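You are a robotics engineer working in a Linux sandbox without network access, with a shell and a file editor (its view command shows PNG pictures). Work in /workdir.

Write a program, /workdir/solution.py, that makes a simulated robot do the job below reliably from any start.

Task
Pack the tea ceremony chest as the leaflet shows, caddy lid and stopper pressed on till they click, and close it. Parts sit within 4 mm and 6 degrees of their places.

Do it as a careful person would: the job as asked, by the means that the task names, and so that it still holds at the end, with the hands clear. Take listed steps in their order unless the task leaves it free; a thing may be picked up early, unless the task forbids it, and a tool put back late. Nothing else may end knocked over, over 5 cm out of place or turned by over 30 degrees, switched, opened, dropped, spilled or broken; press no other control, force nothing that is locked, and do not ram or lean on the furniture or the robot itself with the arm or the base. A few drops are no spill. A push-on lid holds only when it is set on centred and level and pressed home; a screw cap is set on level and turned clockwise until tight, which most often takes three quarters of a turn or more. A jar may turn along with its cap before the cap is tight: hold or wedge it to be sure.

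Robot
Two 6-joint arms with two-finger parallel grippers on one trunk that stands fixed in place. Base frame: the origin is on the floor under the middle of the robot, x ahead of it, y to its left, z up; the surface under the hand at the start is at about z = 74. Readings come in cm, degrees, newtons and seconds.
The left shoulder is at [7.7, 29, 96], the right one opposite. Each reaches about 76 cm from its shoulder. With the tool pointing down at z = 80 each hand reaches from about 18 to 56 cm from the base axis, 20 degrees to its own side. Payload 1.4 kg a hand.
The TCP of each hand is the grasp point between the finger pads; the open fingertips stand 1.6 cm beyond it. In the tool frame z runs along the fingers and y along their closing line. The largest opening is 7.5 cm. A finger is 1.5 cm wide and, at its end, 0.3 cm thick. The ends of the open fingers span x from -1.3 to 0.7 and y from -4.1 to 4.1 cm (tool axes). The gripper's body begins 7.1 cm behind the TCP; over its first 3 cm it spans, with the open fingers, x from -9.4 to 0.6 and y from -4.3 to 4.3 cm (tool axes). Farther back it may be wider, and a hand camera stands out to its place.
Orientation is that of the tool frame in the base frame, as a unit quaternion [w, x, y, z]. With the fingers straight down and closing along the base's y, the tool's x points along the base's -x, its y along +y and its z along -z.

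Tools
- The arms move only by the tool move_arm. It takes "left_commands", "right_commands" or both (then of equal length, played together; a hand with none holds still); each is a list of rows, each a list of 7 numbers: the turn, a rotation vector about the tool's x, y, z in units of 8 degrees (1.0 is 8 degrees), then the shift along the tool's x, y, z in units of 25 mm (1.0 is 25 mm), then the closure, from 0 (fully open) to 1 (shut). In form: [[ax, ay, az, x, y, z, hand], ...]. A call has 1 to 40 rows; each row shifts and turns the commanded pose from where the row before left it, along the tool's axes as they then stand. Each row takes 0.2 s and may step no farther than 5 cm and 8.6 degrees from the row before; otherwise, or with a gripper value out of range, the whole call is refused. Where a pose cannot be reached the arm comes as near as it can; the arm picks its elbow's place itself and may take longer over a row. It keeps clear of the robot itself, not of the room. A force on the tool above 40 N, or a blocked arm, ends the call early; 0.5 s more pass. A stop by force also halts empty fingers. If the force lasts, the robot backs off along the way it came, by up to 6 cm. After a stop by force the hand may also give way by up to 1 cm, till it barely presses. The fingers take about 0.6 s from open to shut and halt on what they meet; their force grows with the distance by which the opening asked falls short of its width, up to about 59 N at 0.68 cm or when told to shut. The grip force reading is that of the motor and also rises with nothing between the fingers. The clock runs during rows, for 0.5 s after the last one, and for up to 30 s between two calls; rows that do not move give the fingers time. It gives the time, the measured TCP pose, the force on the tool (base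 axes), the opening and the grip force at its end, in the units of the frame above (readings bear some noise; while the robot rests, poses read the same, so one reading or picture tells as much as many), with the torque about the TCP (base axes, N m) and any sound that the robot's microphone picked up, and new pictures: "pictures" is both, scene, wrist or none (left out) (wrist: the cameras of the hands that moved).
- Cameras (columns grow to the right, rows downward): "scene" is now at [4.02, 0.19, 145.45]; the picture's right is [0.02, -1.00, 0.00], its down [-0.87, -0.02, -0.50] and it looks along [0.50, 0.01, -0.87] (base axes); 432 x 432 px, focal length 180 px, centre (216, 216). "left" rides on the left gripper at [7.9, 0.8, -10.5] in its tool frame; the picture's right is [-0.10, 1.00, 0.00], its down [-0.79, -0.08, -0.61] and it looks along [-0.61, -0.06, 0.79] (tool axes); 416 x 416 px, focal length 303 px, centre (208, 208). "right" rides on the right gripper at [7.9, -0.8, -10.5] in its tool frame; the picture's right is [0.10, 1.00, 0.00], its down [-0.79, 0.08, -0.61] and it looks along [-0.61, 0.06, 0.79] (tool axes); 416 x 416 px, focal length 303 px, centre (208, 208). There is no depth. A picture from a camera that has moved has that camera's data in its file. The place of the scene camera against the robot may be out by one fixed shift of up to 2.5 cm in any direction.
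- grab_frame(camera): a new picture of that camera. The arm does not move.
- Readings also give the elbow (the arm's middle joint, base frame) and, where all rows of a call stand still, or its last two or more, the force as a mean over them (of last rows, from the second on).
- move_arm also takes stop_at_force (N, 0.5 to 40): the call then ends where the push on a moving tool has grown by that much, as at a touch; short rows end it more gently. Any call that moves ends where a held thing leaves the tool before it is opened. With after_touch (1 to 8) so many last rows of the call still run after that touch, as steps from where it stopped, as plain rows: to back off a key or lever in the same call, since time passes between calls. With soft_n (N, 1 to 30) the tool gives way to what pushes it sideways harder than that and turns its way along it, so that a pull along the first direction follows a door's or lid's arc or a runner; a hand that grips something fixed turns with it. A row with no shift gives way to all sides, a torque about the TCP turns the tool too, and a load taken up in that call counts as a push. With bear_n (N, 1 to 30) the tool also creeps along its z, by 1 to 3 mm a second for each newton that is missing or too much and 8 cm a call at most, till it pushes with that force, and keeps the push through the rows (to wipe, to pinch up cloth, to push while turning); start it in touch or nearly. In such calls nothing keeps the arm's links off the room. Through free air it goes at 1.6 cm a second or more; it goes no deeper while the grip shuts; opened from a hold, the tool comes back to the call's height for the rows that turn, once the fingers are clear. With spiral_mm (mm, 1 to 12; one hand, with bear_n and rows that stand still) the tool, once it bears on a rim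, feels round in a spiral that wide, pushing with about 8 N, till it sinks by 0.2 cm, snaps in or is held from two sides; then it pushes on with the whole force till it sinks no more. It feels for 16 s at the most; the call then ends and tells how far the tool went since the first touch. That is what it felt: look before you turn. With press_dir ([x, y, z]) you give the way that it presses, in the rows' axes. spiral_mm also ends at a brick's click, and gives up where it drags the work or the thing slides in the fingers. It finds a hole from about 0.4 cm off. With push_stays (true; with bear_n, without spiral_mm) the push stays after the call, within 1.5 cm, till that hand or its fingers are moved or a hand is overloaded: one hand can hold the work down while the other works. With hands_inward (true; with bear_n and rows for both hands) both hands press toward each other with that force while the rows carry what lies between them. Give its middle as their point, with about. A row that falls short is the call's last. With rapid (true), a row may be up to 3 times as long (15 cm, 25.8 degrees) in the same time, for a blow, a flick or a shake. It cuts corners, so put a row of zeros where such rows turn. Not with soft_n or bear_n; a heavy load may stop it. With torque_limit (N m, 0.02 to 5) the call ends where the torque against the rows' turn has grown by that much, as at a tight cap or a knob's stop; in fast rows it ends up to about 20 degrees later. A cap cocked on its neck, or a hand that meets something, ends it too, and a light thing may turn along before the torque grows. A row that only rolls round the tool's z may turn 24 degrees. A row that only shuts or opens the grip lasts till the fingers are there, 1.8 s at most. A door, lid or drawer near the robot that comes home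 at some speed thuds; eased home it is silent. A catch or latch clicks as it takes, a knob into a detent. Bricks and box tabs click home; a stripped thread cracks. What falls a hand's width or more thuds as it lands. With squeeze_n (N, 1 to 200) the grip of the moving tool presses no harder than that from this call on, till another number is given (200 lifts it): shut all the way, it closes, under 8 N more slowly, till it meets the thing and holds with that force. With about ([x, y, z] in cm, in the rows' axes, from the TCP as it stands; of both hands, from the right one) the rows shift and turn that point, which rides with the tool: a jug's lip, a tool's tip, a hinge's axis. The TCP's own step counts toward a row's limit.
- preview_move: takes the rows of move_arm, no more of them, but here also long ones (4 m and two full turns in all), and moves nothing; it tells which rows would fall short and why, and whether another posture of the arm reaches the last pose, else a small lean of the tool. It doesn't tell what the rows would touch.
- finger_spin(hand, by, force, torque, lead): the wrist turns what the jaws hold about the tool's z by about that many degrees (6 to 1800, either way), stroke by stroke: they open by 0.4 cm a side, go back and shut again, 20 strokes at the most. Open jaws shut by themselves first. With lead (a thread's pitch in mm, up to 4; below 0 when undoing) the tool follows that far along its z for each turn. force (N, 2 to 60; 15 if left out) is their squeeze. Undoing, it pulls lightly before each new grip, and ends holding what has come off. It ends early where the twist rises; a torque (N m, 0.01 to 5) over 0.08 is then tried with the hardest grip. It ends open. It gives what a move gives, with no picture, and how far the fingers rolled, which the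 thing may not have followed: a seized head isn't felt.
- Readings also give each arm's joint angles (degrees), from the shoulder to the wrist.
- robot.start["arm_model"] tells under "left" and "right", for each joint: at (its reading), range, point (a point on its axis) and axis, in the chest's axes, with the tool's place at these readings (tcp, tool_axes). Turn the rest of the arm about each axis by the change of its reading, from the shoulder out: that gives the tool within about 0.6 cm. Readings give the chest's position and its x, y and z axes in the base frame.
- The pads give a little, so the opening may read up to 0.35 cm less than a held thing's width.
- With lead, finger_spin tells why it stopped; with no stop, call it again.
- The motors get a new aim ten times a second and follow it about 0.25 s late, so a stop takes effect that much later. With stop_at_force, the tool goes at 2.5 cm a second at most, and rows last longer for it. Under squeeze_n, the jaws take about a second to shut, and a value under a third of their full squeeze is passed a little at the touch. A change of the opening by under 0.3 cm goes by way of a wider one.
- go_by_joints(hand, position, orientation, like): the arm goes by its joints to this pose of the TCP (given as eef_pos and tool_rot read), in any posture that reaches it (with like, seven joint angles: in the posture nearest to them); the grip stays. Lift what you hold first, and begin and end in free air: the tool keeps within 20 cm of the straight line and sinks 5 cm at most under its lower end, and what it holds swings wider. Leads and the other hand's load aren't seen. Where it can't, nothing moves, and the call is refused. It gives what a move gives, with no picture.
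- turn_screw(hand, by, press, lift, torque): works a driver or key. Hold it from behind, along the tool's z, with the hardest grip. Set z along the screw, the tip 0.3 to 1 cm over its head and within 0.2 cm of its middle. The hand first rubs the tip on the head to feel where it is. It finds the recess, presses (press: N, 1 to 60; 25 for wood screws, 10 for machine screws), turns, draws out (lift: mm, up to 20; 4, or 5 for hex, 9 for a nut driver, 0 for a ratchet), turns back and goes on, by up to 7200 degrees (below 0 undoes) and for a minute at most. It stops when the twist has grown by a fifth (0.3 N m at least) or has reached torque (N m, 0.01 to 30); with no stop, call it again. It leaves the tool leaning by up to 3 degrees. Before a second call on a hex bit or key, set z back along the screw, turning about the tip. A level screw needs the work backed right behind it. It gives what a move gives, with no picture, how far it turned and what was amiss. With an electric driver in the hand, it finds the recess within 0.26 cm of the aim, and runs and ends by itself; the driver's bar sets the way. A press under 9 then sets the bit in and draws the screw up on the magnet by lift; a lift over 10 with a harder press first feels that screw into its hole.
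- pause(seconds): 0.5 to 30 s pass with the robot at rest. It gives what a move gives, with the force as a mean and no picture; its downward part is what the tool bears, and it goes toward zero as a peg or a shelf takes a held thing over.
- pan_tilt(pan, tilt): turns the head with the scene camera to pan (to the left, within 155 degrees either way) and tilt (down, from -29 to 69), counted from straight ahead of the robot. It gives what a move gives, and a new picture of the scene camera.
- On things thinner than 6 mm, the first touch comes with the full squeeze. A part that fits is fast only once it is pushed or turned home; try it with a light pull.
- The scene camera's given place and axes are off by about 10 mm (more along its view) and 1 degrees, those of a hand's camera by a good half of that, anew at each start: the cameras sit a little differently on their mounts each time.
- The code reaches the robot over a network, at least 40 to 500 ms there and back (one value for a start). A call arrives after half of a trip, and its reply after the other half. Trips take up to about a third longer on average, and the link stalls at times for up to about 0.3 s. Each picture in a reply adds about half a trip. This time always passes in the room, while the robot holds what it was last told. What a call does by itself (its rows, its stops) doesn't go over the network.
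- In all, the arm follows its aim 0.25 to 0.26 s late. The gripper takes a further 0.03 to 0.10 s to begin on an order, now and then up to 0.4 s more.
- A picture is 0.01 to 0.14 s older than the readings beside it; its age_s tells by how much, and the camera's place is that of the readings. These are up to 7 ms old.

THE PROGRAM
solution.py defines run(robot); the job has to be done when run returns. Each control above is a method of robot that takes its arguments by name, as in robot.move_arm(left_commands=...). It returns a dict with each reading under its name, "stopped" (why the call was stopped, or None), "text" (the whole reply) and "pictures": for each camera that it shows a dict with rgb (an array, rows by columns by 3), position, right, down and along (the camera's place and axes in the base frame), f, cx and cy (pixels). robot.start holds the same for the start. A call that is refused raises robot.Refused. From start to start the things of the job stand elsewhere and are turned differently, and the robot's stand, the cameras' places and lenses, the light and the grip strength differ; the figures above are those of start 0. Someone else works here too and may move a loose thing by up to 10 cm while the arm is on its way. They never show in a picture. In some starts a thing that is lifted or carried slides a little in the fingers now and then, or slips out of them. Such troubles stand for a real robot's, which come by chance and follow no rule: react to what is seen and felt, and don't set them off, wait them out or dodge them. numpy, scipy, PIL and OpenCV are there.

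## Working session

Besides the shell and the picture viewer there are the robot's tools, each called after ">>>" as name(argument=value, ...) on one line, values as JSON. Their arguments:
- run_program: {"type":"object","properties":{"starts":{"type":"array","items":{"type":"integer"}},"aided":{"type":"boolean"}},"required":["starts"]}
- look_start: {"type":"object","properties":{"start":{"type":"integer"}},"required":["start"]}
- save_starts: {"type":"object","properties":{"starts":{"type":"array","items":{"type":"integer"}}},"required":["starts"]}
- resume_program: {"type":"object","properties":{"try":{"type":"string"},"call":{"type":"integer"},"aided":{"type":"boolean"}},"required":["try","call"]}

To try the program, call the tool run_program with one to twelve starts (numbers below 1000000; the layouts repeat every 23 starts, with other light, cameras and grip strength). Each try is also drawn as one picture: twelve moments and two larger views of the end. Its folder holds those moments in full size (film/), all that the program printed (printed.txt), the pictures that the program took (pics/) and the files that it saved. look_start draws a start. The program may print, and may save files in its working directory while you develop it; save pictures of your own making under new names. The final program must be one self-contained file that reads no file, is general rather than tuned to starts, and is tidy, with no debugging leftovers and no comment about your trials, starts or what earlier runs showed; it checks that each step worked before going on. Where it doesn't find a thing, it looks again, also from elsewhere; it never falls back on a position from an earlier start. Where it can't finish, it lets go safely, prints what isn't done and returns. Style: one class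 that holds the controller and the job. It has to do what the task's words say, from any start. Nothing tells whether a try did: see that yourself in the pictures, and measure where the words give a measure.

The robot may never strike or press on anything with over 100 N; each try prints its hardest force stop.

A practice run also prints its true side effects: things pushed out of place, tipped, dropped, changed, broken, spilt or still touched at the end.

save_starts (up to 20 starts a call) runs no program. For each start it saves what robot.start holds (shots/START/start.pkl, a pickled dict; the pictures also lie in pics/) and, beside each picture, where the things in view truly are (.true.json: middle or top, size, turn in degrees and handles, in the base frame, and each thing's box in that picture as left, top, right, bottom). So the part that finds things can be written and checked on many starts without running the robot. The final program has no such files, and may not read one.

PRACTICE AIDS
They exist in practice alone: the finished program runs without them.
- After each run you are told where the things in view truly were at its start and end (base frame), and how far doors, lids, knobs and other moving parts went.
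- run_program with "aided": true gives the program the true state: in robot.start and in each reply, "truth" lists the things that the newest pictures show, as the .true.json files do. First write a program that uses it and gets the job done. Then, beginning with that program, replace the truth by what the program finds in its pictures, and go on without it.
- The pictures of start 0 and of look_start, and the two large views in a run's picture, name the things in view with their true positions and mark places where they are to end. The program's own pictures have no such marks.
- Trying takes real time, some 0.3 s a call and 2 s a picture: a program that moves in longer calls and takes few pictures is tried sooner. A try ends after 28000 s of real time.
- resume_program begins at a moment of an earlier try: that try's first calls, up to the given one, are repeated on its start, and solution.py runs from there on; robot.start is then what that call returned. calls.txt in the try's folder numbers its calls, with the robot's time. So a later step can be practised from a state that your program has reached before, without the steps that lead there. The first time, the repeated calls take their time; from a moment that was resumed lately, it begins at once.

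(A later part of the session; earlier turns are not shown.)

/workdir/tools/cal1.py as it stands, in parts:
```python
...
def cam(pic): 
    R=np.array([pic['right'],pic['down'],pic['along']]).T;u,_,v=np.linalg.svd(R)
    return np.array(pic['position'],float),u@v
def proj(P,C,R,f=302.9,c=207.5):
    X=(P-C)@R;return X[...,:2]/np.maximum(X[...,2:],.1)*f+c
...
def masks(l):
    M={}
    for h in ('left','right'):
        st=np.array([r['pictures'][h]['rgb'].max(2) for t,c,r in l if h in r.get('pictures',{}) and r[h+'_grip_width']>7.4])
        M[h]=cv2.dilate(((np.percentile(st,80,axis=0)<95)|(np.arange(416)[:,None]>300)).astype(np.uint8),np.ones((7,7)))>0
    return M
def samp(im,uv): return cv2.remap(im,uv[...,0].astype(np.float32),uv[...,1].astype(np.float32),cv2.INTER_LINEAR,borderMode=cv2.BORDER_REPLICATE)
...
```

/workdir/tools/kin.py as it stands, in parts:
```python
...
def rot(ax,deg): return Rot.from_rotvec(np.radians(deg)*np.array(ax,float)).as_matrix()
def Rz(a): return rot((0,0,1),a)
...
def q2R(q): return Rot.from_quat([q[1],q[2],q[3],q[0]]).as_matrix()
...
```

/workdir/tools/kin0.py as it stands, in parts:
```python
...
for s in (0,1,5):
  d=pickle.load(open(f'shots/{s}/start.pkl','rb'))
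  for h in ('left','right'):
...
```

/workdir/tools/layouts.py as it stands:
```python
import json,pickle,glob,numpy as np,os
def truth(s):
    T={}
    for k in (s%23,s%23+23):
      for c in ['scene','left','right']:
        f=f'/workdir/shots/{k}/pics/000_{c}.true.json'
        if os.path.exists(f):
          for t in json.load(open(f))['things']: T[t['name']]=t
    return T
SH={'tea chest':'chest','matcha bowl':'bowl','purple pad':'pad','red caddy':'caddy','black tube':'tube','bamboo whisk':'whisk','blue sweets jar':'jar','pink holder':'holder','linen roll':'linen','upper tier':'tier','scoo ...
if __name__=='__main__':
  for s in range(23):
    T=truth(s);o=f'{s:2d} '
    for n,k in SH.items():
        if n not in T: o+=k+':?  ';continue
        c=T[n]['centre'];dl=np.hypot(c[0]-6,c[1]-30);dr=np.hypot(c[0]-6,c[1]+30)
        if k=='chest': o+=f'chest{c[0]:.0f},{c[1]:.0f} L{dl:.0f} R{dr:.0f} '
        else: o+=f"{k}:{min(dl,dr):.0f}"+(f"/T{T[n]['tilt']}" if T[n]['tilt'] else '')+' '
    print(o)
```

View /workdir/tmp/m.png

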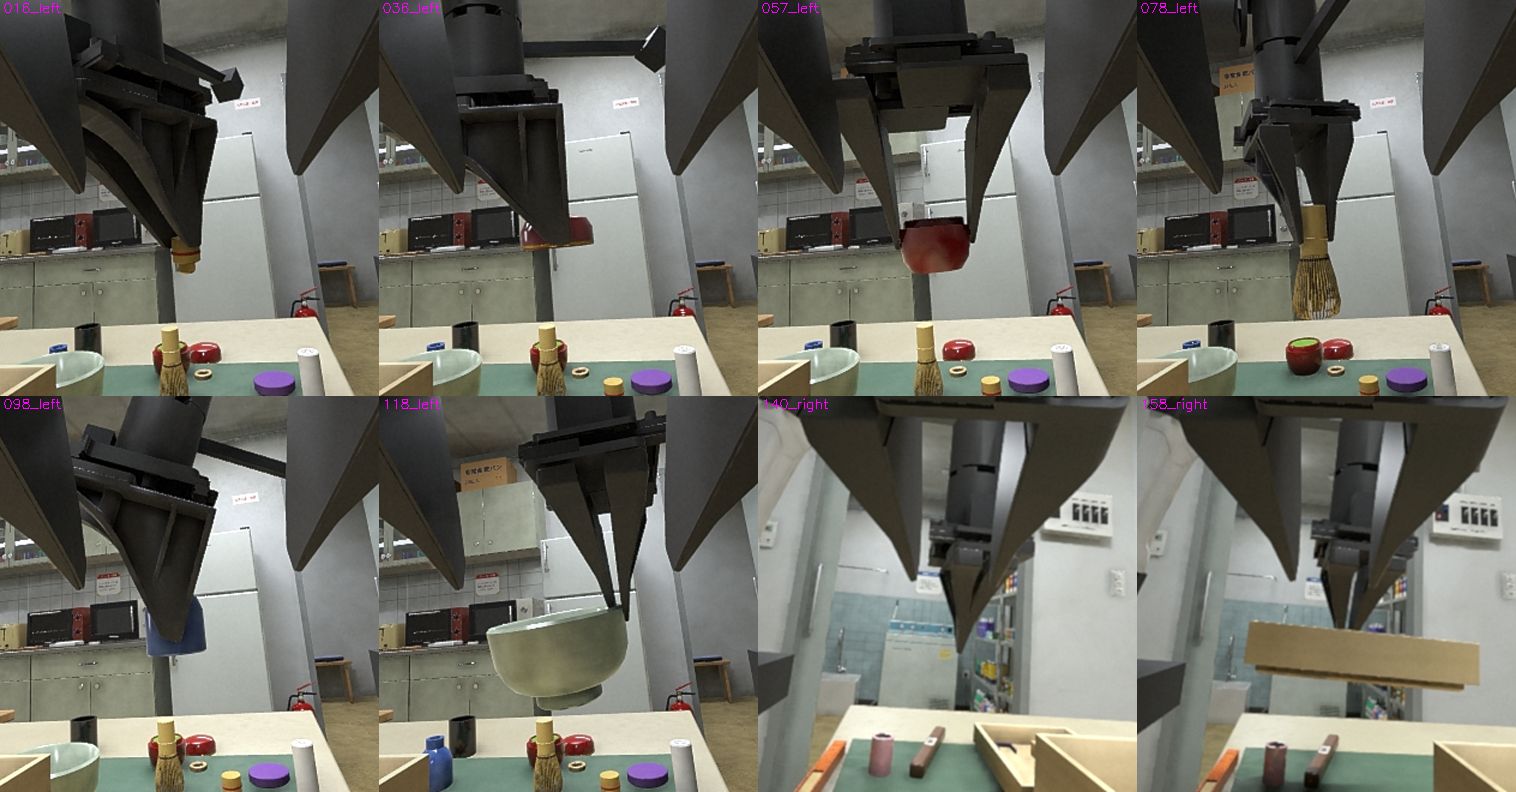

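View /workdir/tmp/m2.png

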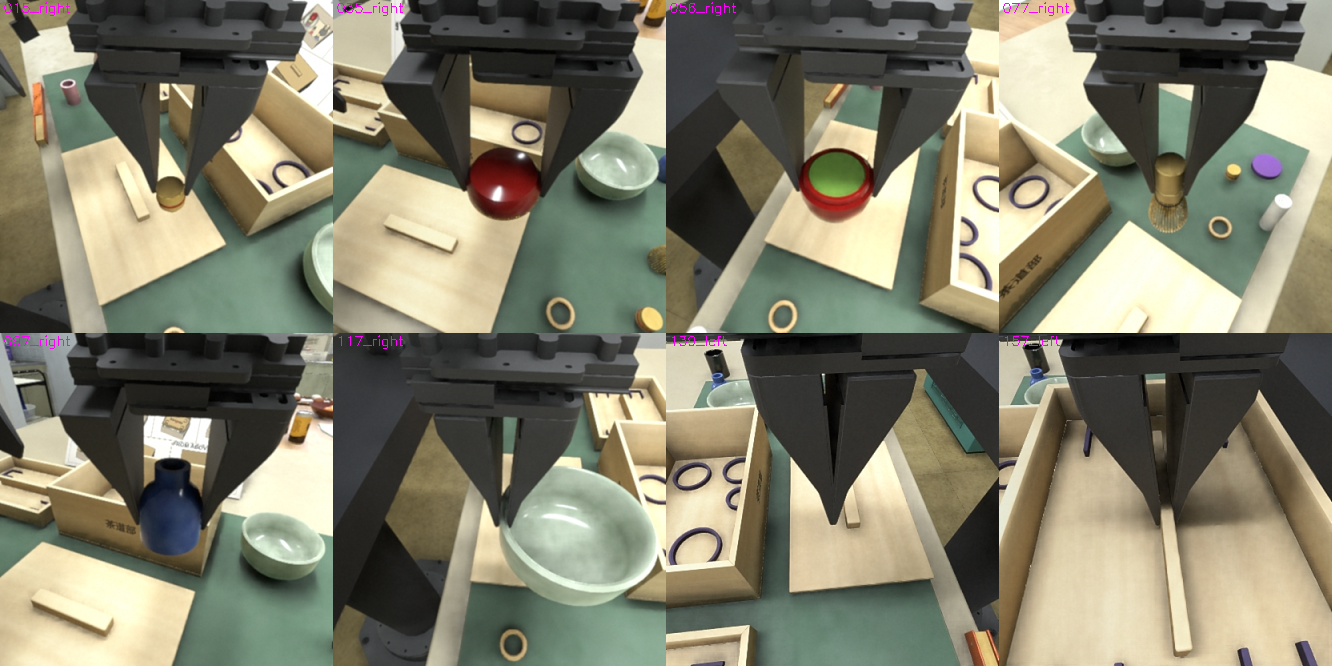

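```bash
cd /workdir
cat > tools/fing.py <<'E'
from cal1 import *
l=pickle.load(open('runs/009_start2/log.pkl','rb'))
MT={'left':([-.53,.01,.98],[0,-.16,.1]),'right':([.59,.24,-1.26],[-.05,-.15,.17])}
W=np.full((700,1500,3),255,np.uint8);sc=70
for k in range(-10,11):
    cv2.line(W,(0,150-k*sc),(1500,150-k*sc),(220,220,220));cv2.line(W,(300+k*sc,0),(300+k*sc,700),(220,220,220) if k else (0,0,0));cv2.line(W,(1350+k*sc,0),(1350+k*sc,700),(220,220,220) if k else (0,0,0))
cv2.line(W,(0,150),(1500,150),(0,0,0))
from collections import defaultdict
D=defaultdict(list)
for t,c,r in l:
    if t!='own':continue
    h=c[0];pic=r['pictures'][h];C,R=cam(pic);Rt=q2R(r[h+'_tool_rot']);C=Rt.T@(C-r[h+'_eef_pos'])+MT[h][0];R=rot(MT[h][1],1)@Rt.T@R;w=r[h+'_grip_width']
    if w>7: print(h,C)
    g=cv2.resize(pic['rgb'].max(2),None,fx=4,fy=4,interpolation=cv2.INTER_CUBIC)
    cs=cv2.findContours((g<120).astype(np.uint8),cv2.RETR_LIST,cv2.CHAIN_APPROX_NONE)[0];uv=(np.vstack([x[:,0] for x in cs if len(x)>400])+.5)/4-.5
    uv=uv[uv[:,1]>160];d=np.c_[(uv-207.5)/302.9,np.ones(len(uv))]@R.T;col=(255,0,0) if h=='left' else (0,0,255)
    X=C+d*((.6-C[0])/d[:,:1]);k=np.abs(X[:,1])>w/2
    for x in X[k]: cv2.circle(W,(int(300+(x[1]-np.sign(x[1])*w/2)*sc),int(150-x[2]*sc)),0,col) if abs(x[1])-w/2<4 else 0
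    if w>3:
      X=C+d*((np.sign(d[:,1:2])*w/2-C[1])/d[:,1:2]);k=(X[:,0]<1)&(X[:,0]>-10)&(np.abs(X[:,2])<9)
      for x in X[k]: cv2.circle(W,(int(1350+x[0]*sc),int(150-x[2]*sc)),0,col)
cv2.imwrite('tmp/m.png',W)
E
python3 tools/fing.py
cat > tools/tab.py <<'E'
from cal1 import *
ims=[]
for s in range(23):
    T=truth(s);b=T['green work board'];pic=pickle.load(open(f'shots/{s}/start.pkl','rb'))['pictures']['scene'];C,R=cam(pic)
    G=np.stack([*np.meshgrid(np.arange(45,-30,-.4),np.arange(75,-75,-.4),indexing='ij')],-1);G=np.dstack([G,0*G[...,0]])@Rz(b['yaw']+90).T+[*b['centre'][:2],74]
    im=samp(pic['rgb'],proj(G,C,R,pic['f'],215.5))[:,:,::-1].copy();cv2.rectangle(im,(int(15/.4),0),(int(135/.4),int(66/.4)),(0,0,255));cv2.putText(im,str(s),(3,12),0,.5,(0,255,255));ims.append(im)
ims.append(0*im)
cv2.imwrite('tmp/m2.png',np.vstack([np.hstack(ims[i*4:i*4+4]) for i in range(6)]))
E
python3 tools/tab.py
```

```text
left [ 7.51  0.77 -9.55]
right [  8.52  -0.55 -11.73]
```

View /workdir/tmp/m.png

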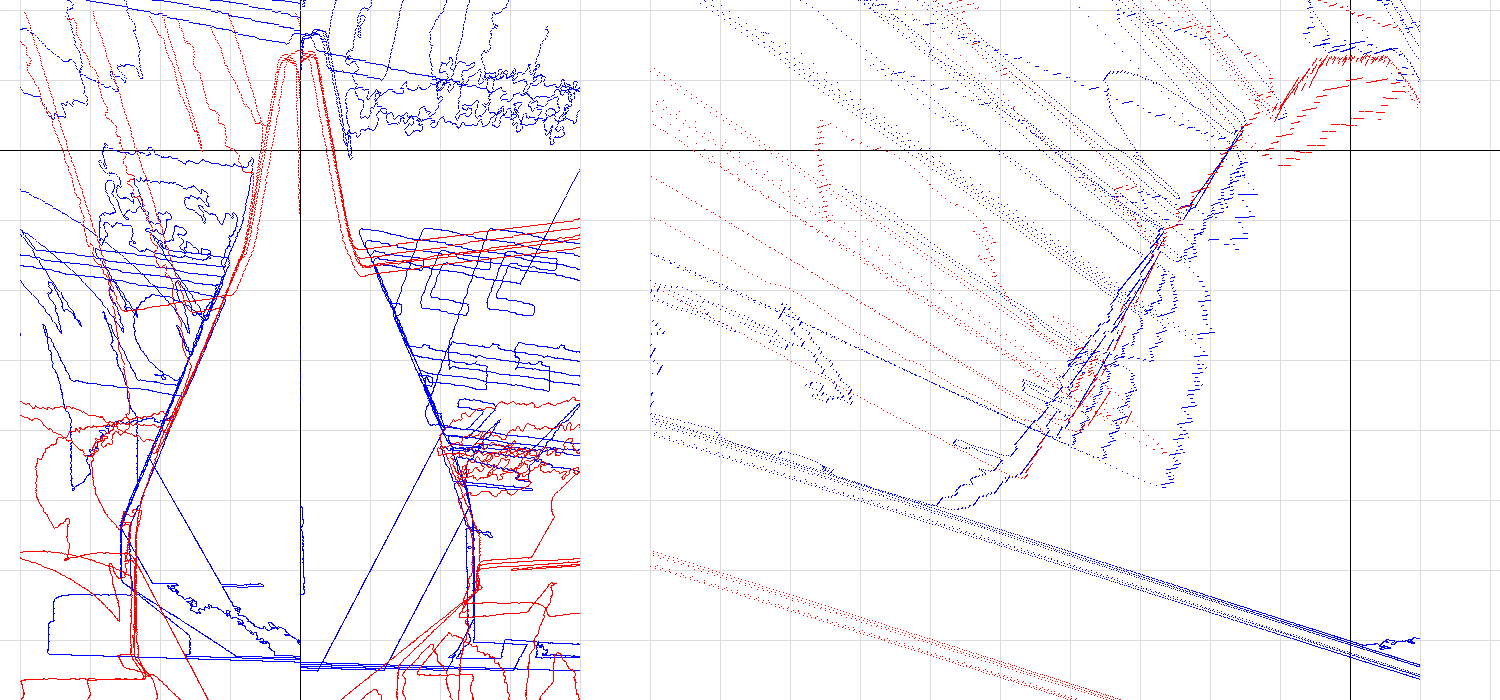

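View /workdir/tmp/m2.png

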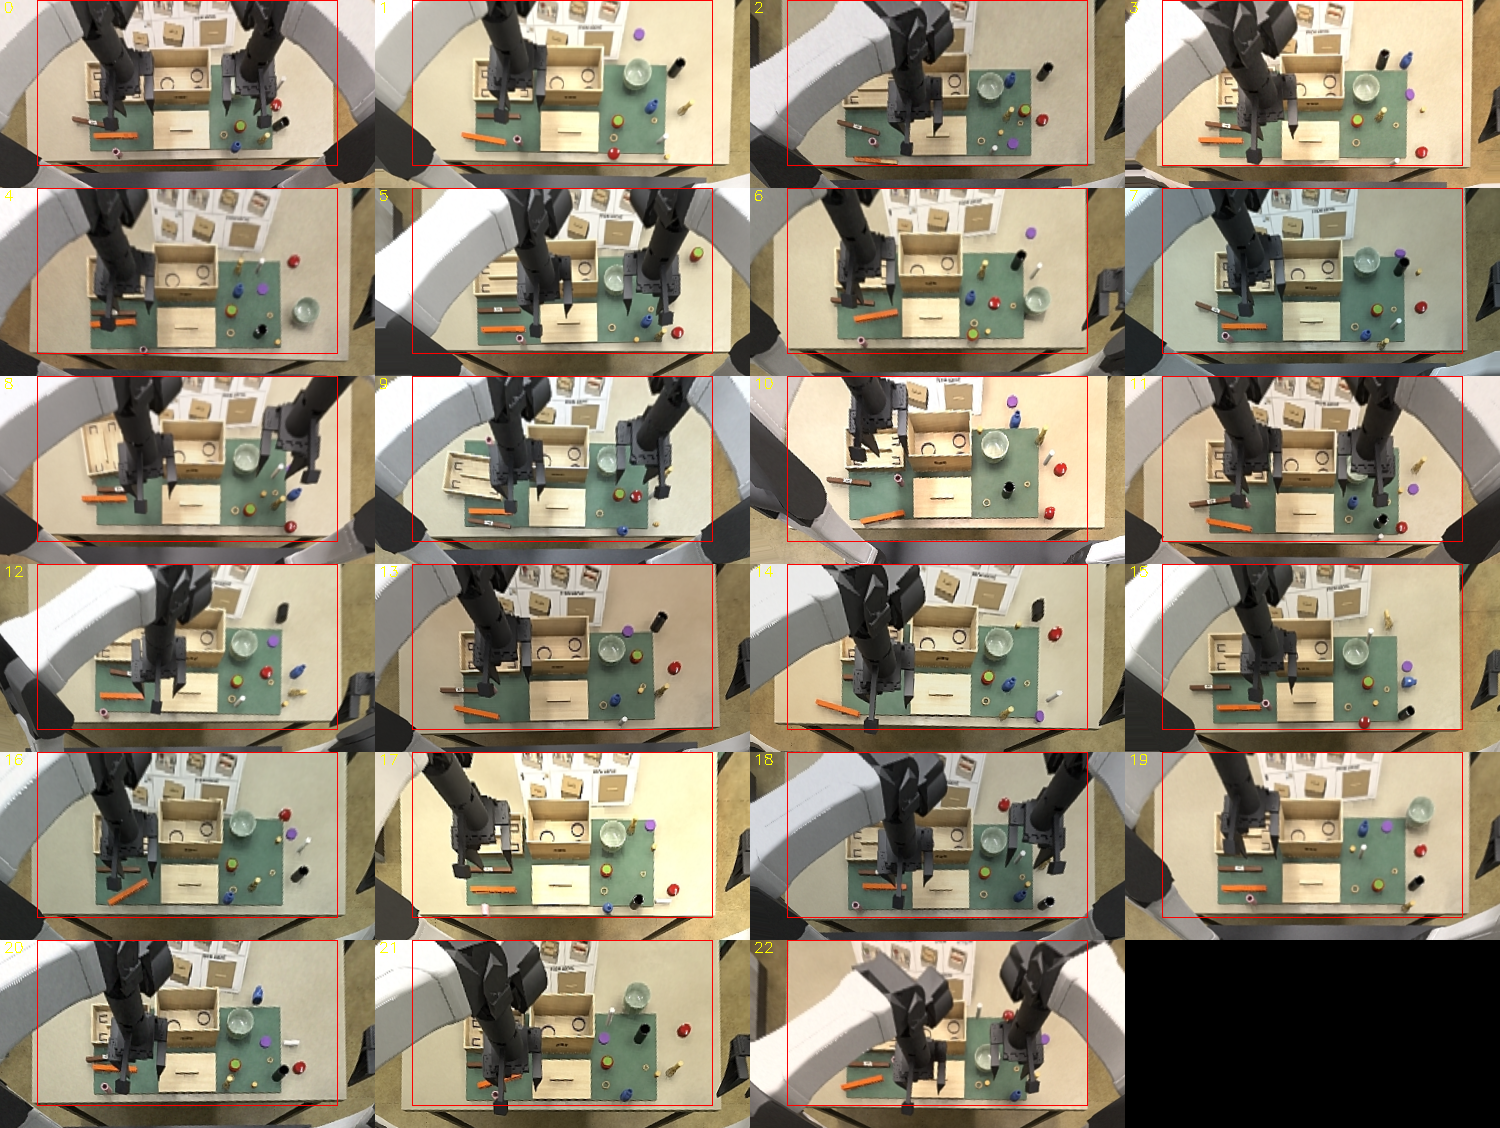

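```bash
cd /workdir; ls; ls tools src runs tmp; cat tools/kin.py; cat tools/dev.py
```

```text
pics
runs
shots
solution.py
src
start0
tmp
tools
runs:
002_start1
004_start0
005_start0
006_start2
007_start4
007_start7
008_start7
009_start2
010_start2

src:
e1.py
e2.py
e3.py
e4.py
e5.py

tmp:
cal1.pkl
cal2.pkl
m.png
m2.png
m3.png

tools:
cal1.py
cal2.py
dev.py
fing.py
fr.py
fr2.py
grid.py
kin.py
kin0.py
layouts.py
mont.py
rect.py
rect2.py
tab.py
import numpy as np
from scipy.spatial.transform import Rotation as Rot
np.set_printoptions(precision=2,suppress=True,linewidth=170)
LO=np.array([-148,-88,2,-88,2,-118.]);HI=np.array([173,118,175,88,178,118.])
DOWN=np.diag([-1.,1,-1])
def rot(ax,deg): return Rot.from_rotvec(np.radians(deg)*np.array(ax,float)).as_matrix()
def Rz(a): return rot((0,0,1),a)
def Ry(a): return rot((0,1,0),a)
def Rx(a): return rot((1,0,0),a)
def q2R(q): return Rot.from_quat([q[1],q[2],q[3],q[0]]).as_matrix()
def toolR(head,pitch,roll=0): return Rz(head)@Rx(roll)@Ry(-pitch)@DOWN
def geom(s):
    P=np.array([[6,30*s,96],[8,30*s,96],[8,30*s,122.4],[2,30*s,146.9],[2,30*s,154.3],[2,30*s,154.3]],float)
    A=np.array([[0,0,-s],[0,1,0],[0,1,0],[0,1,0],[-s,0,0],[0,1,0]],float)
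    return P,A,np.array([6.4,13.37*s,154.3]),np.array([[1,0,0],[0,0,-s],[0,s,0]],float)
def fk(s,q,full=False):
    P,A,p0,R0=geom(s);R=np.eye(3);t=np.zeros(3);Ps=[];As=[]
    for i in range(6):
        Ps.append(R@P[i]+t);As.append(R@A[i])
        r=rot(A[i],q[i]);t=R@(P[i]-r@P[i])+t;R=R@r
    if full: return R@p0+t,R@R0,np.array(Ps),np.array(As)
    return R@p0+t,R@R0
def ik(s,p,R):
    W=p-4.4*R[:,0]-16.63*R[:,2]-np.array([6,30*s,96])
    az=np.arctan2(W[1],W[0]);c,sn=np.cos(az),np.sin(az)
    M=np.array([[c,sn,0],[-sn,c,0],[0,0,1]])@R
    z=M[:,2]
    q6=np.arccos(np.clip(-s*z[1],-1,1))
    phi=np.arctan2(z[0],z[2])
    ax=np.array([np.cos(phi),0,-np.sin(phi)])
    q7=np.arctan2(s*ax@M[:,1],ax@M[:,0])
    u=np.hypot(W[0],W[1])-2-7.4*np.sin(phi);v=W[2]-7.4*np.cos(phi)
    a,b=26.4,np.hypot(6,24.5)
    ce=(u*u+v*v-a*a-b*b)/(2*a*b)
    if abs(ce)>1: return None
    e=np.arccos(ce);q2=np.arctan2(u,v)-np.arctan2(b*np.sin(e),a+b*np.cos(e))
    q4=e+np.arctan2(6,24.5)
    q5=(phi-q2-q4+np.pi)%(2*np.pi)-np.pi
    return np.degrees([-s*az,q2,q4,q5,q6,q7])
def ok(q,m=2): return q is not None and (q>LO+m).all() and (q<HI-m).all()
import pickle
S={'left':1,'right':-1}
class Dev:
    def __init__(s,robot):
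        s.robot=robot;s.r=robot.start;s.log=[('start',None,robot.start)]
        s.cmd={h:s.pose(h) for h in S};s.g={h:0. for h in S}
    def pose(s,h): return np.array(s.r[h+'_eef_pos']),q2R(s.r[h+'_tool_rot'])
    def go(s,h,p,R,g=None,tag='',hold=0,step=3,quiet=False,**k):
        if g is not None: s.g[h]=g
        p0,R0=s.cmd[h]; p=np.array(p,float)
        rv=Rot.from_matrix(R0.T@R).as_rotvec()
        n=int(max(1,np.ceil(np.linalg.norm(p-p0)/step),np.ceil(np.degrees(np.linalg.norm(rv))/7)))
        rows=[];Rc=R0
        for i in range(n):
            rows.append([*(np.degrees(rv)/n/8),*(Rc.T@(p-p0)/n/2.5),s.g[h]]); Rc=Rc@Rot.from_rotvec(rv/n).as_matrix()
            if not ok(ik(S[h],p0+(p-p0)*(i+1)/n,Rc),0): print('UNREACH',tag,h,p,i,n,ik(S[h],p0+(p-p0)*(i+1)/n,Rc));return
        rows+=[[0]*6+[s.g[h]]]*hold
        k.setdefault('pictures','none')
        r=s.r=s.robot.move_arm(**{h+'_commands':[[float(x) for x in w] for w in rows]},**k)
        s.cmd[h]=(p,R);s.log.append((tag,(h,p,R),r))
        if not quiet: print(len(s.log)-1,tag,h,'cmd',p,'err',s.pose(h)[0]-p,np.degrees(Rot.from_matrix(R.T@s.pose(h)[1]).as_rotvec()),'dq',np.delete(r[h+'_joint angles'],2)-ik(S[h],p,R),r[h+'_wrist_force'],r[h+'_grip_width'],r['stopped'] or '')
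        return r
    def grab(s,c,tag=''):
        r=s.robot.grab_frame(camera=c);s.log.append((tag,None,{**s.r,**r}));return r
    def save(s): pickle.dump(s.log,open('log.pkl','wb'))
    def path(s,h,poses,tag='',**k):
        p0,R0=s.cmd[h];rows=[]
        for p,R in poses:
            rows.append([*(np.degrees(Rot.from_matrix(R0.T@R).as_rotvec())/8),*(R0.T@(p-p0)/2.5),s.g[h]]);p0,R0=p,R
        k.setdefault('pictures','none')
        r=s.r=s.robot.move_arm(**{h+'_commands':[[float(x) for x in w] for w in rows]},**k)
        s.cmd[h]=(p0,R0);s.log.append((tag,(h,p0,R0),r));return r
```

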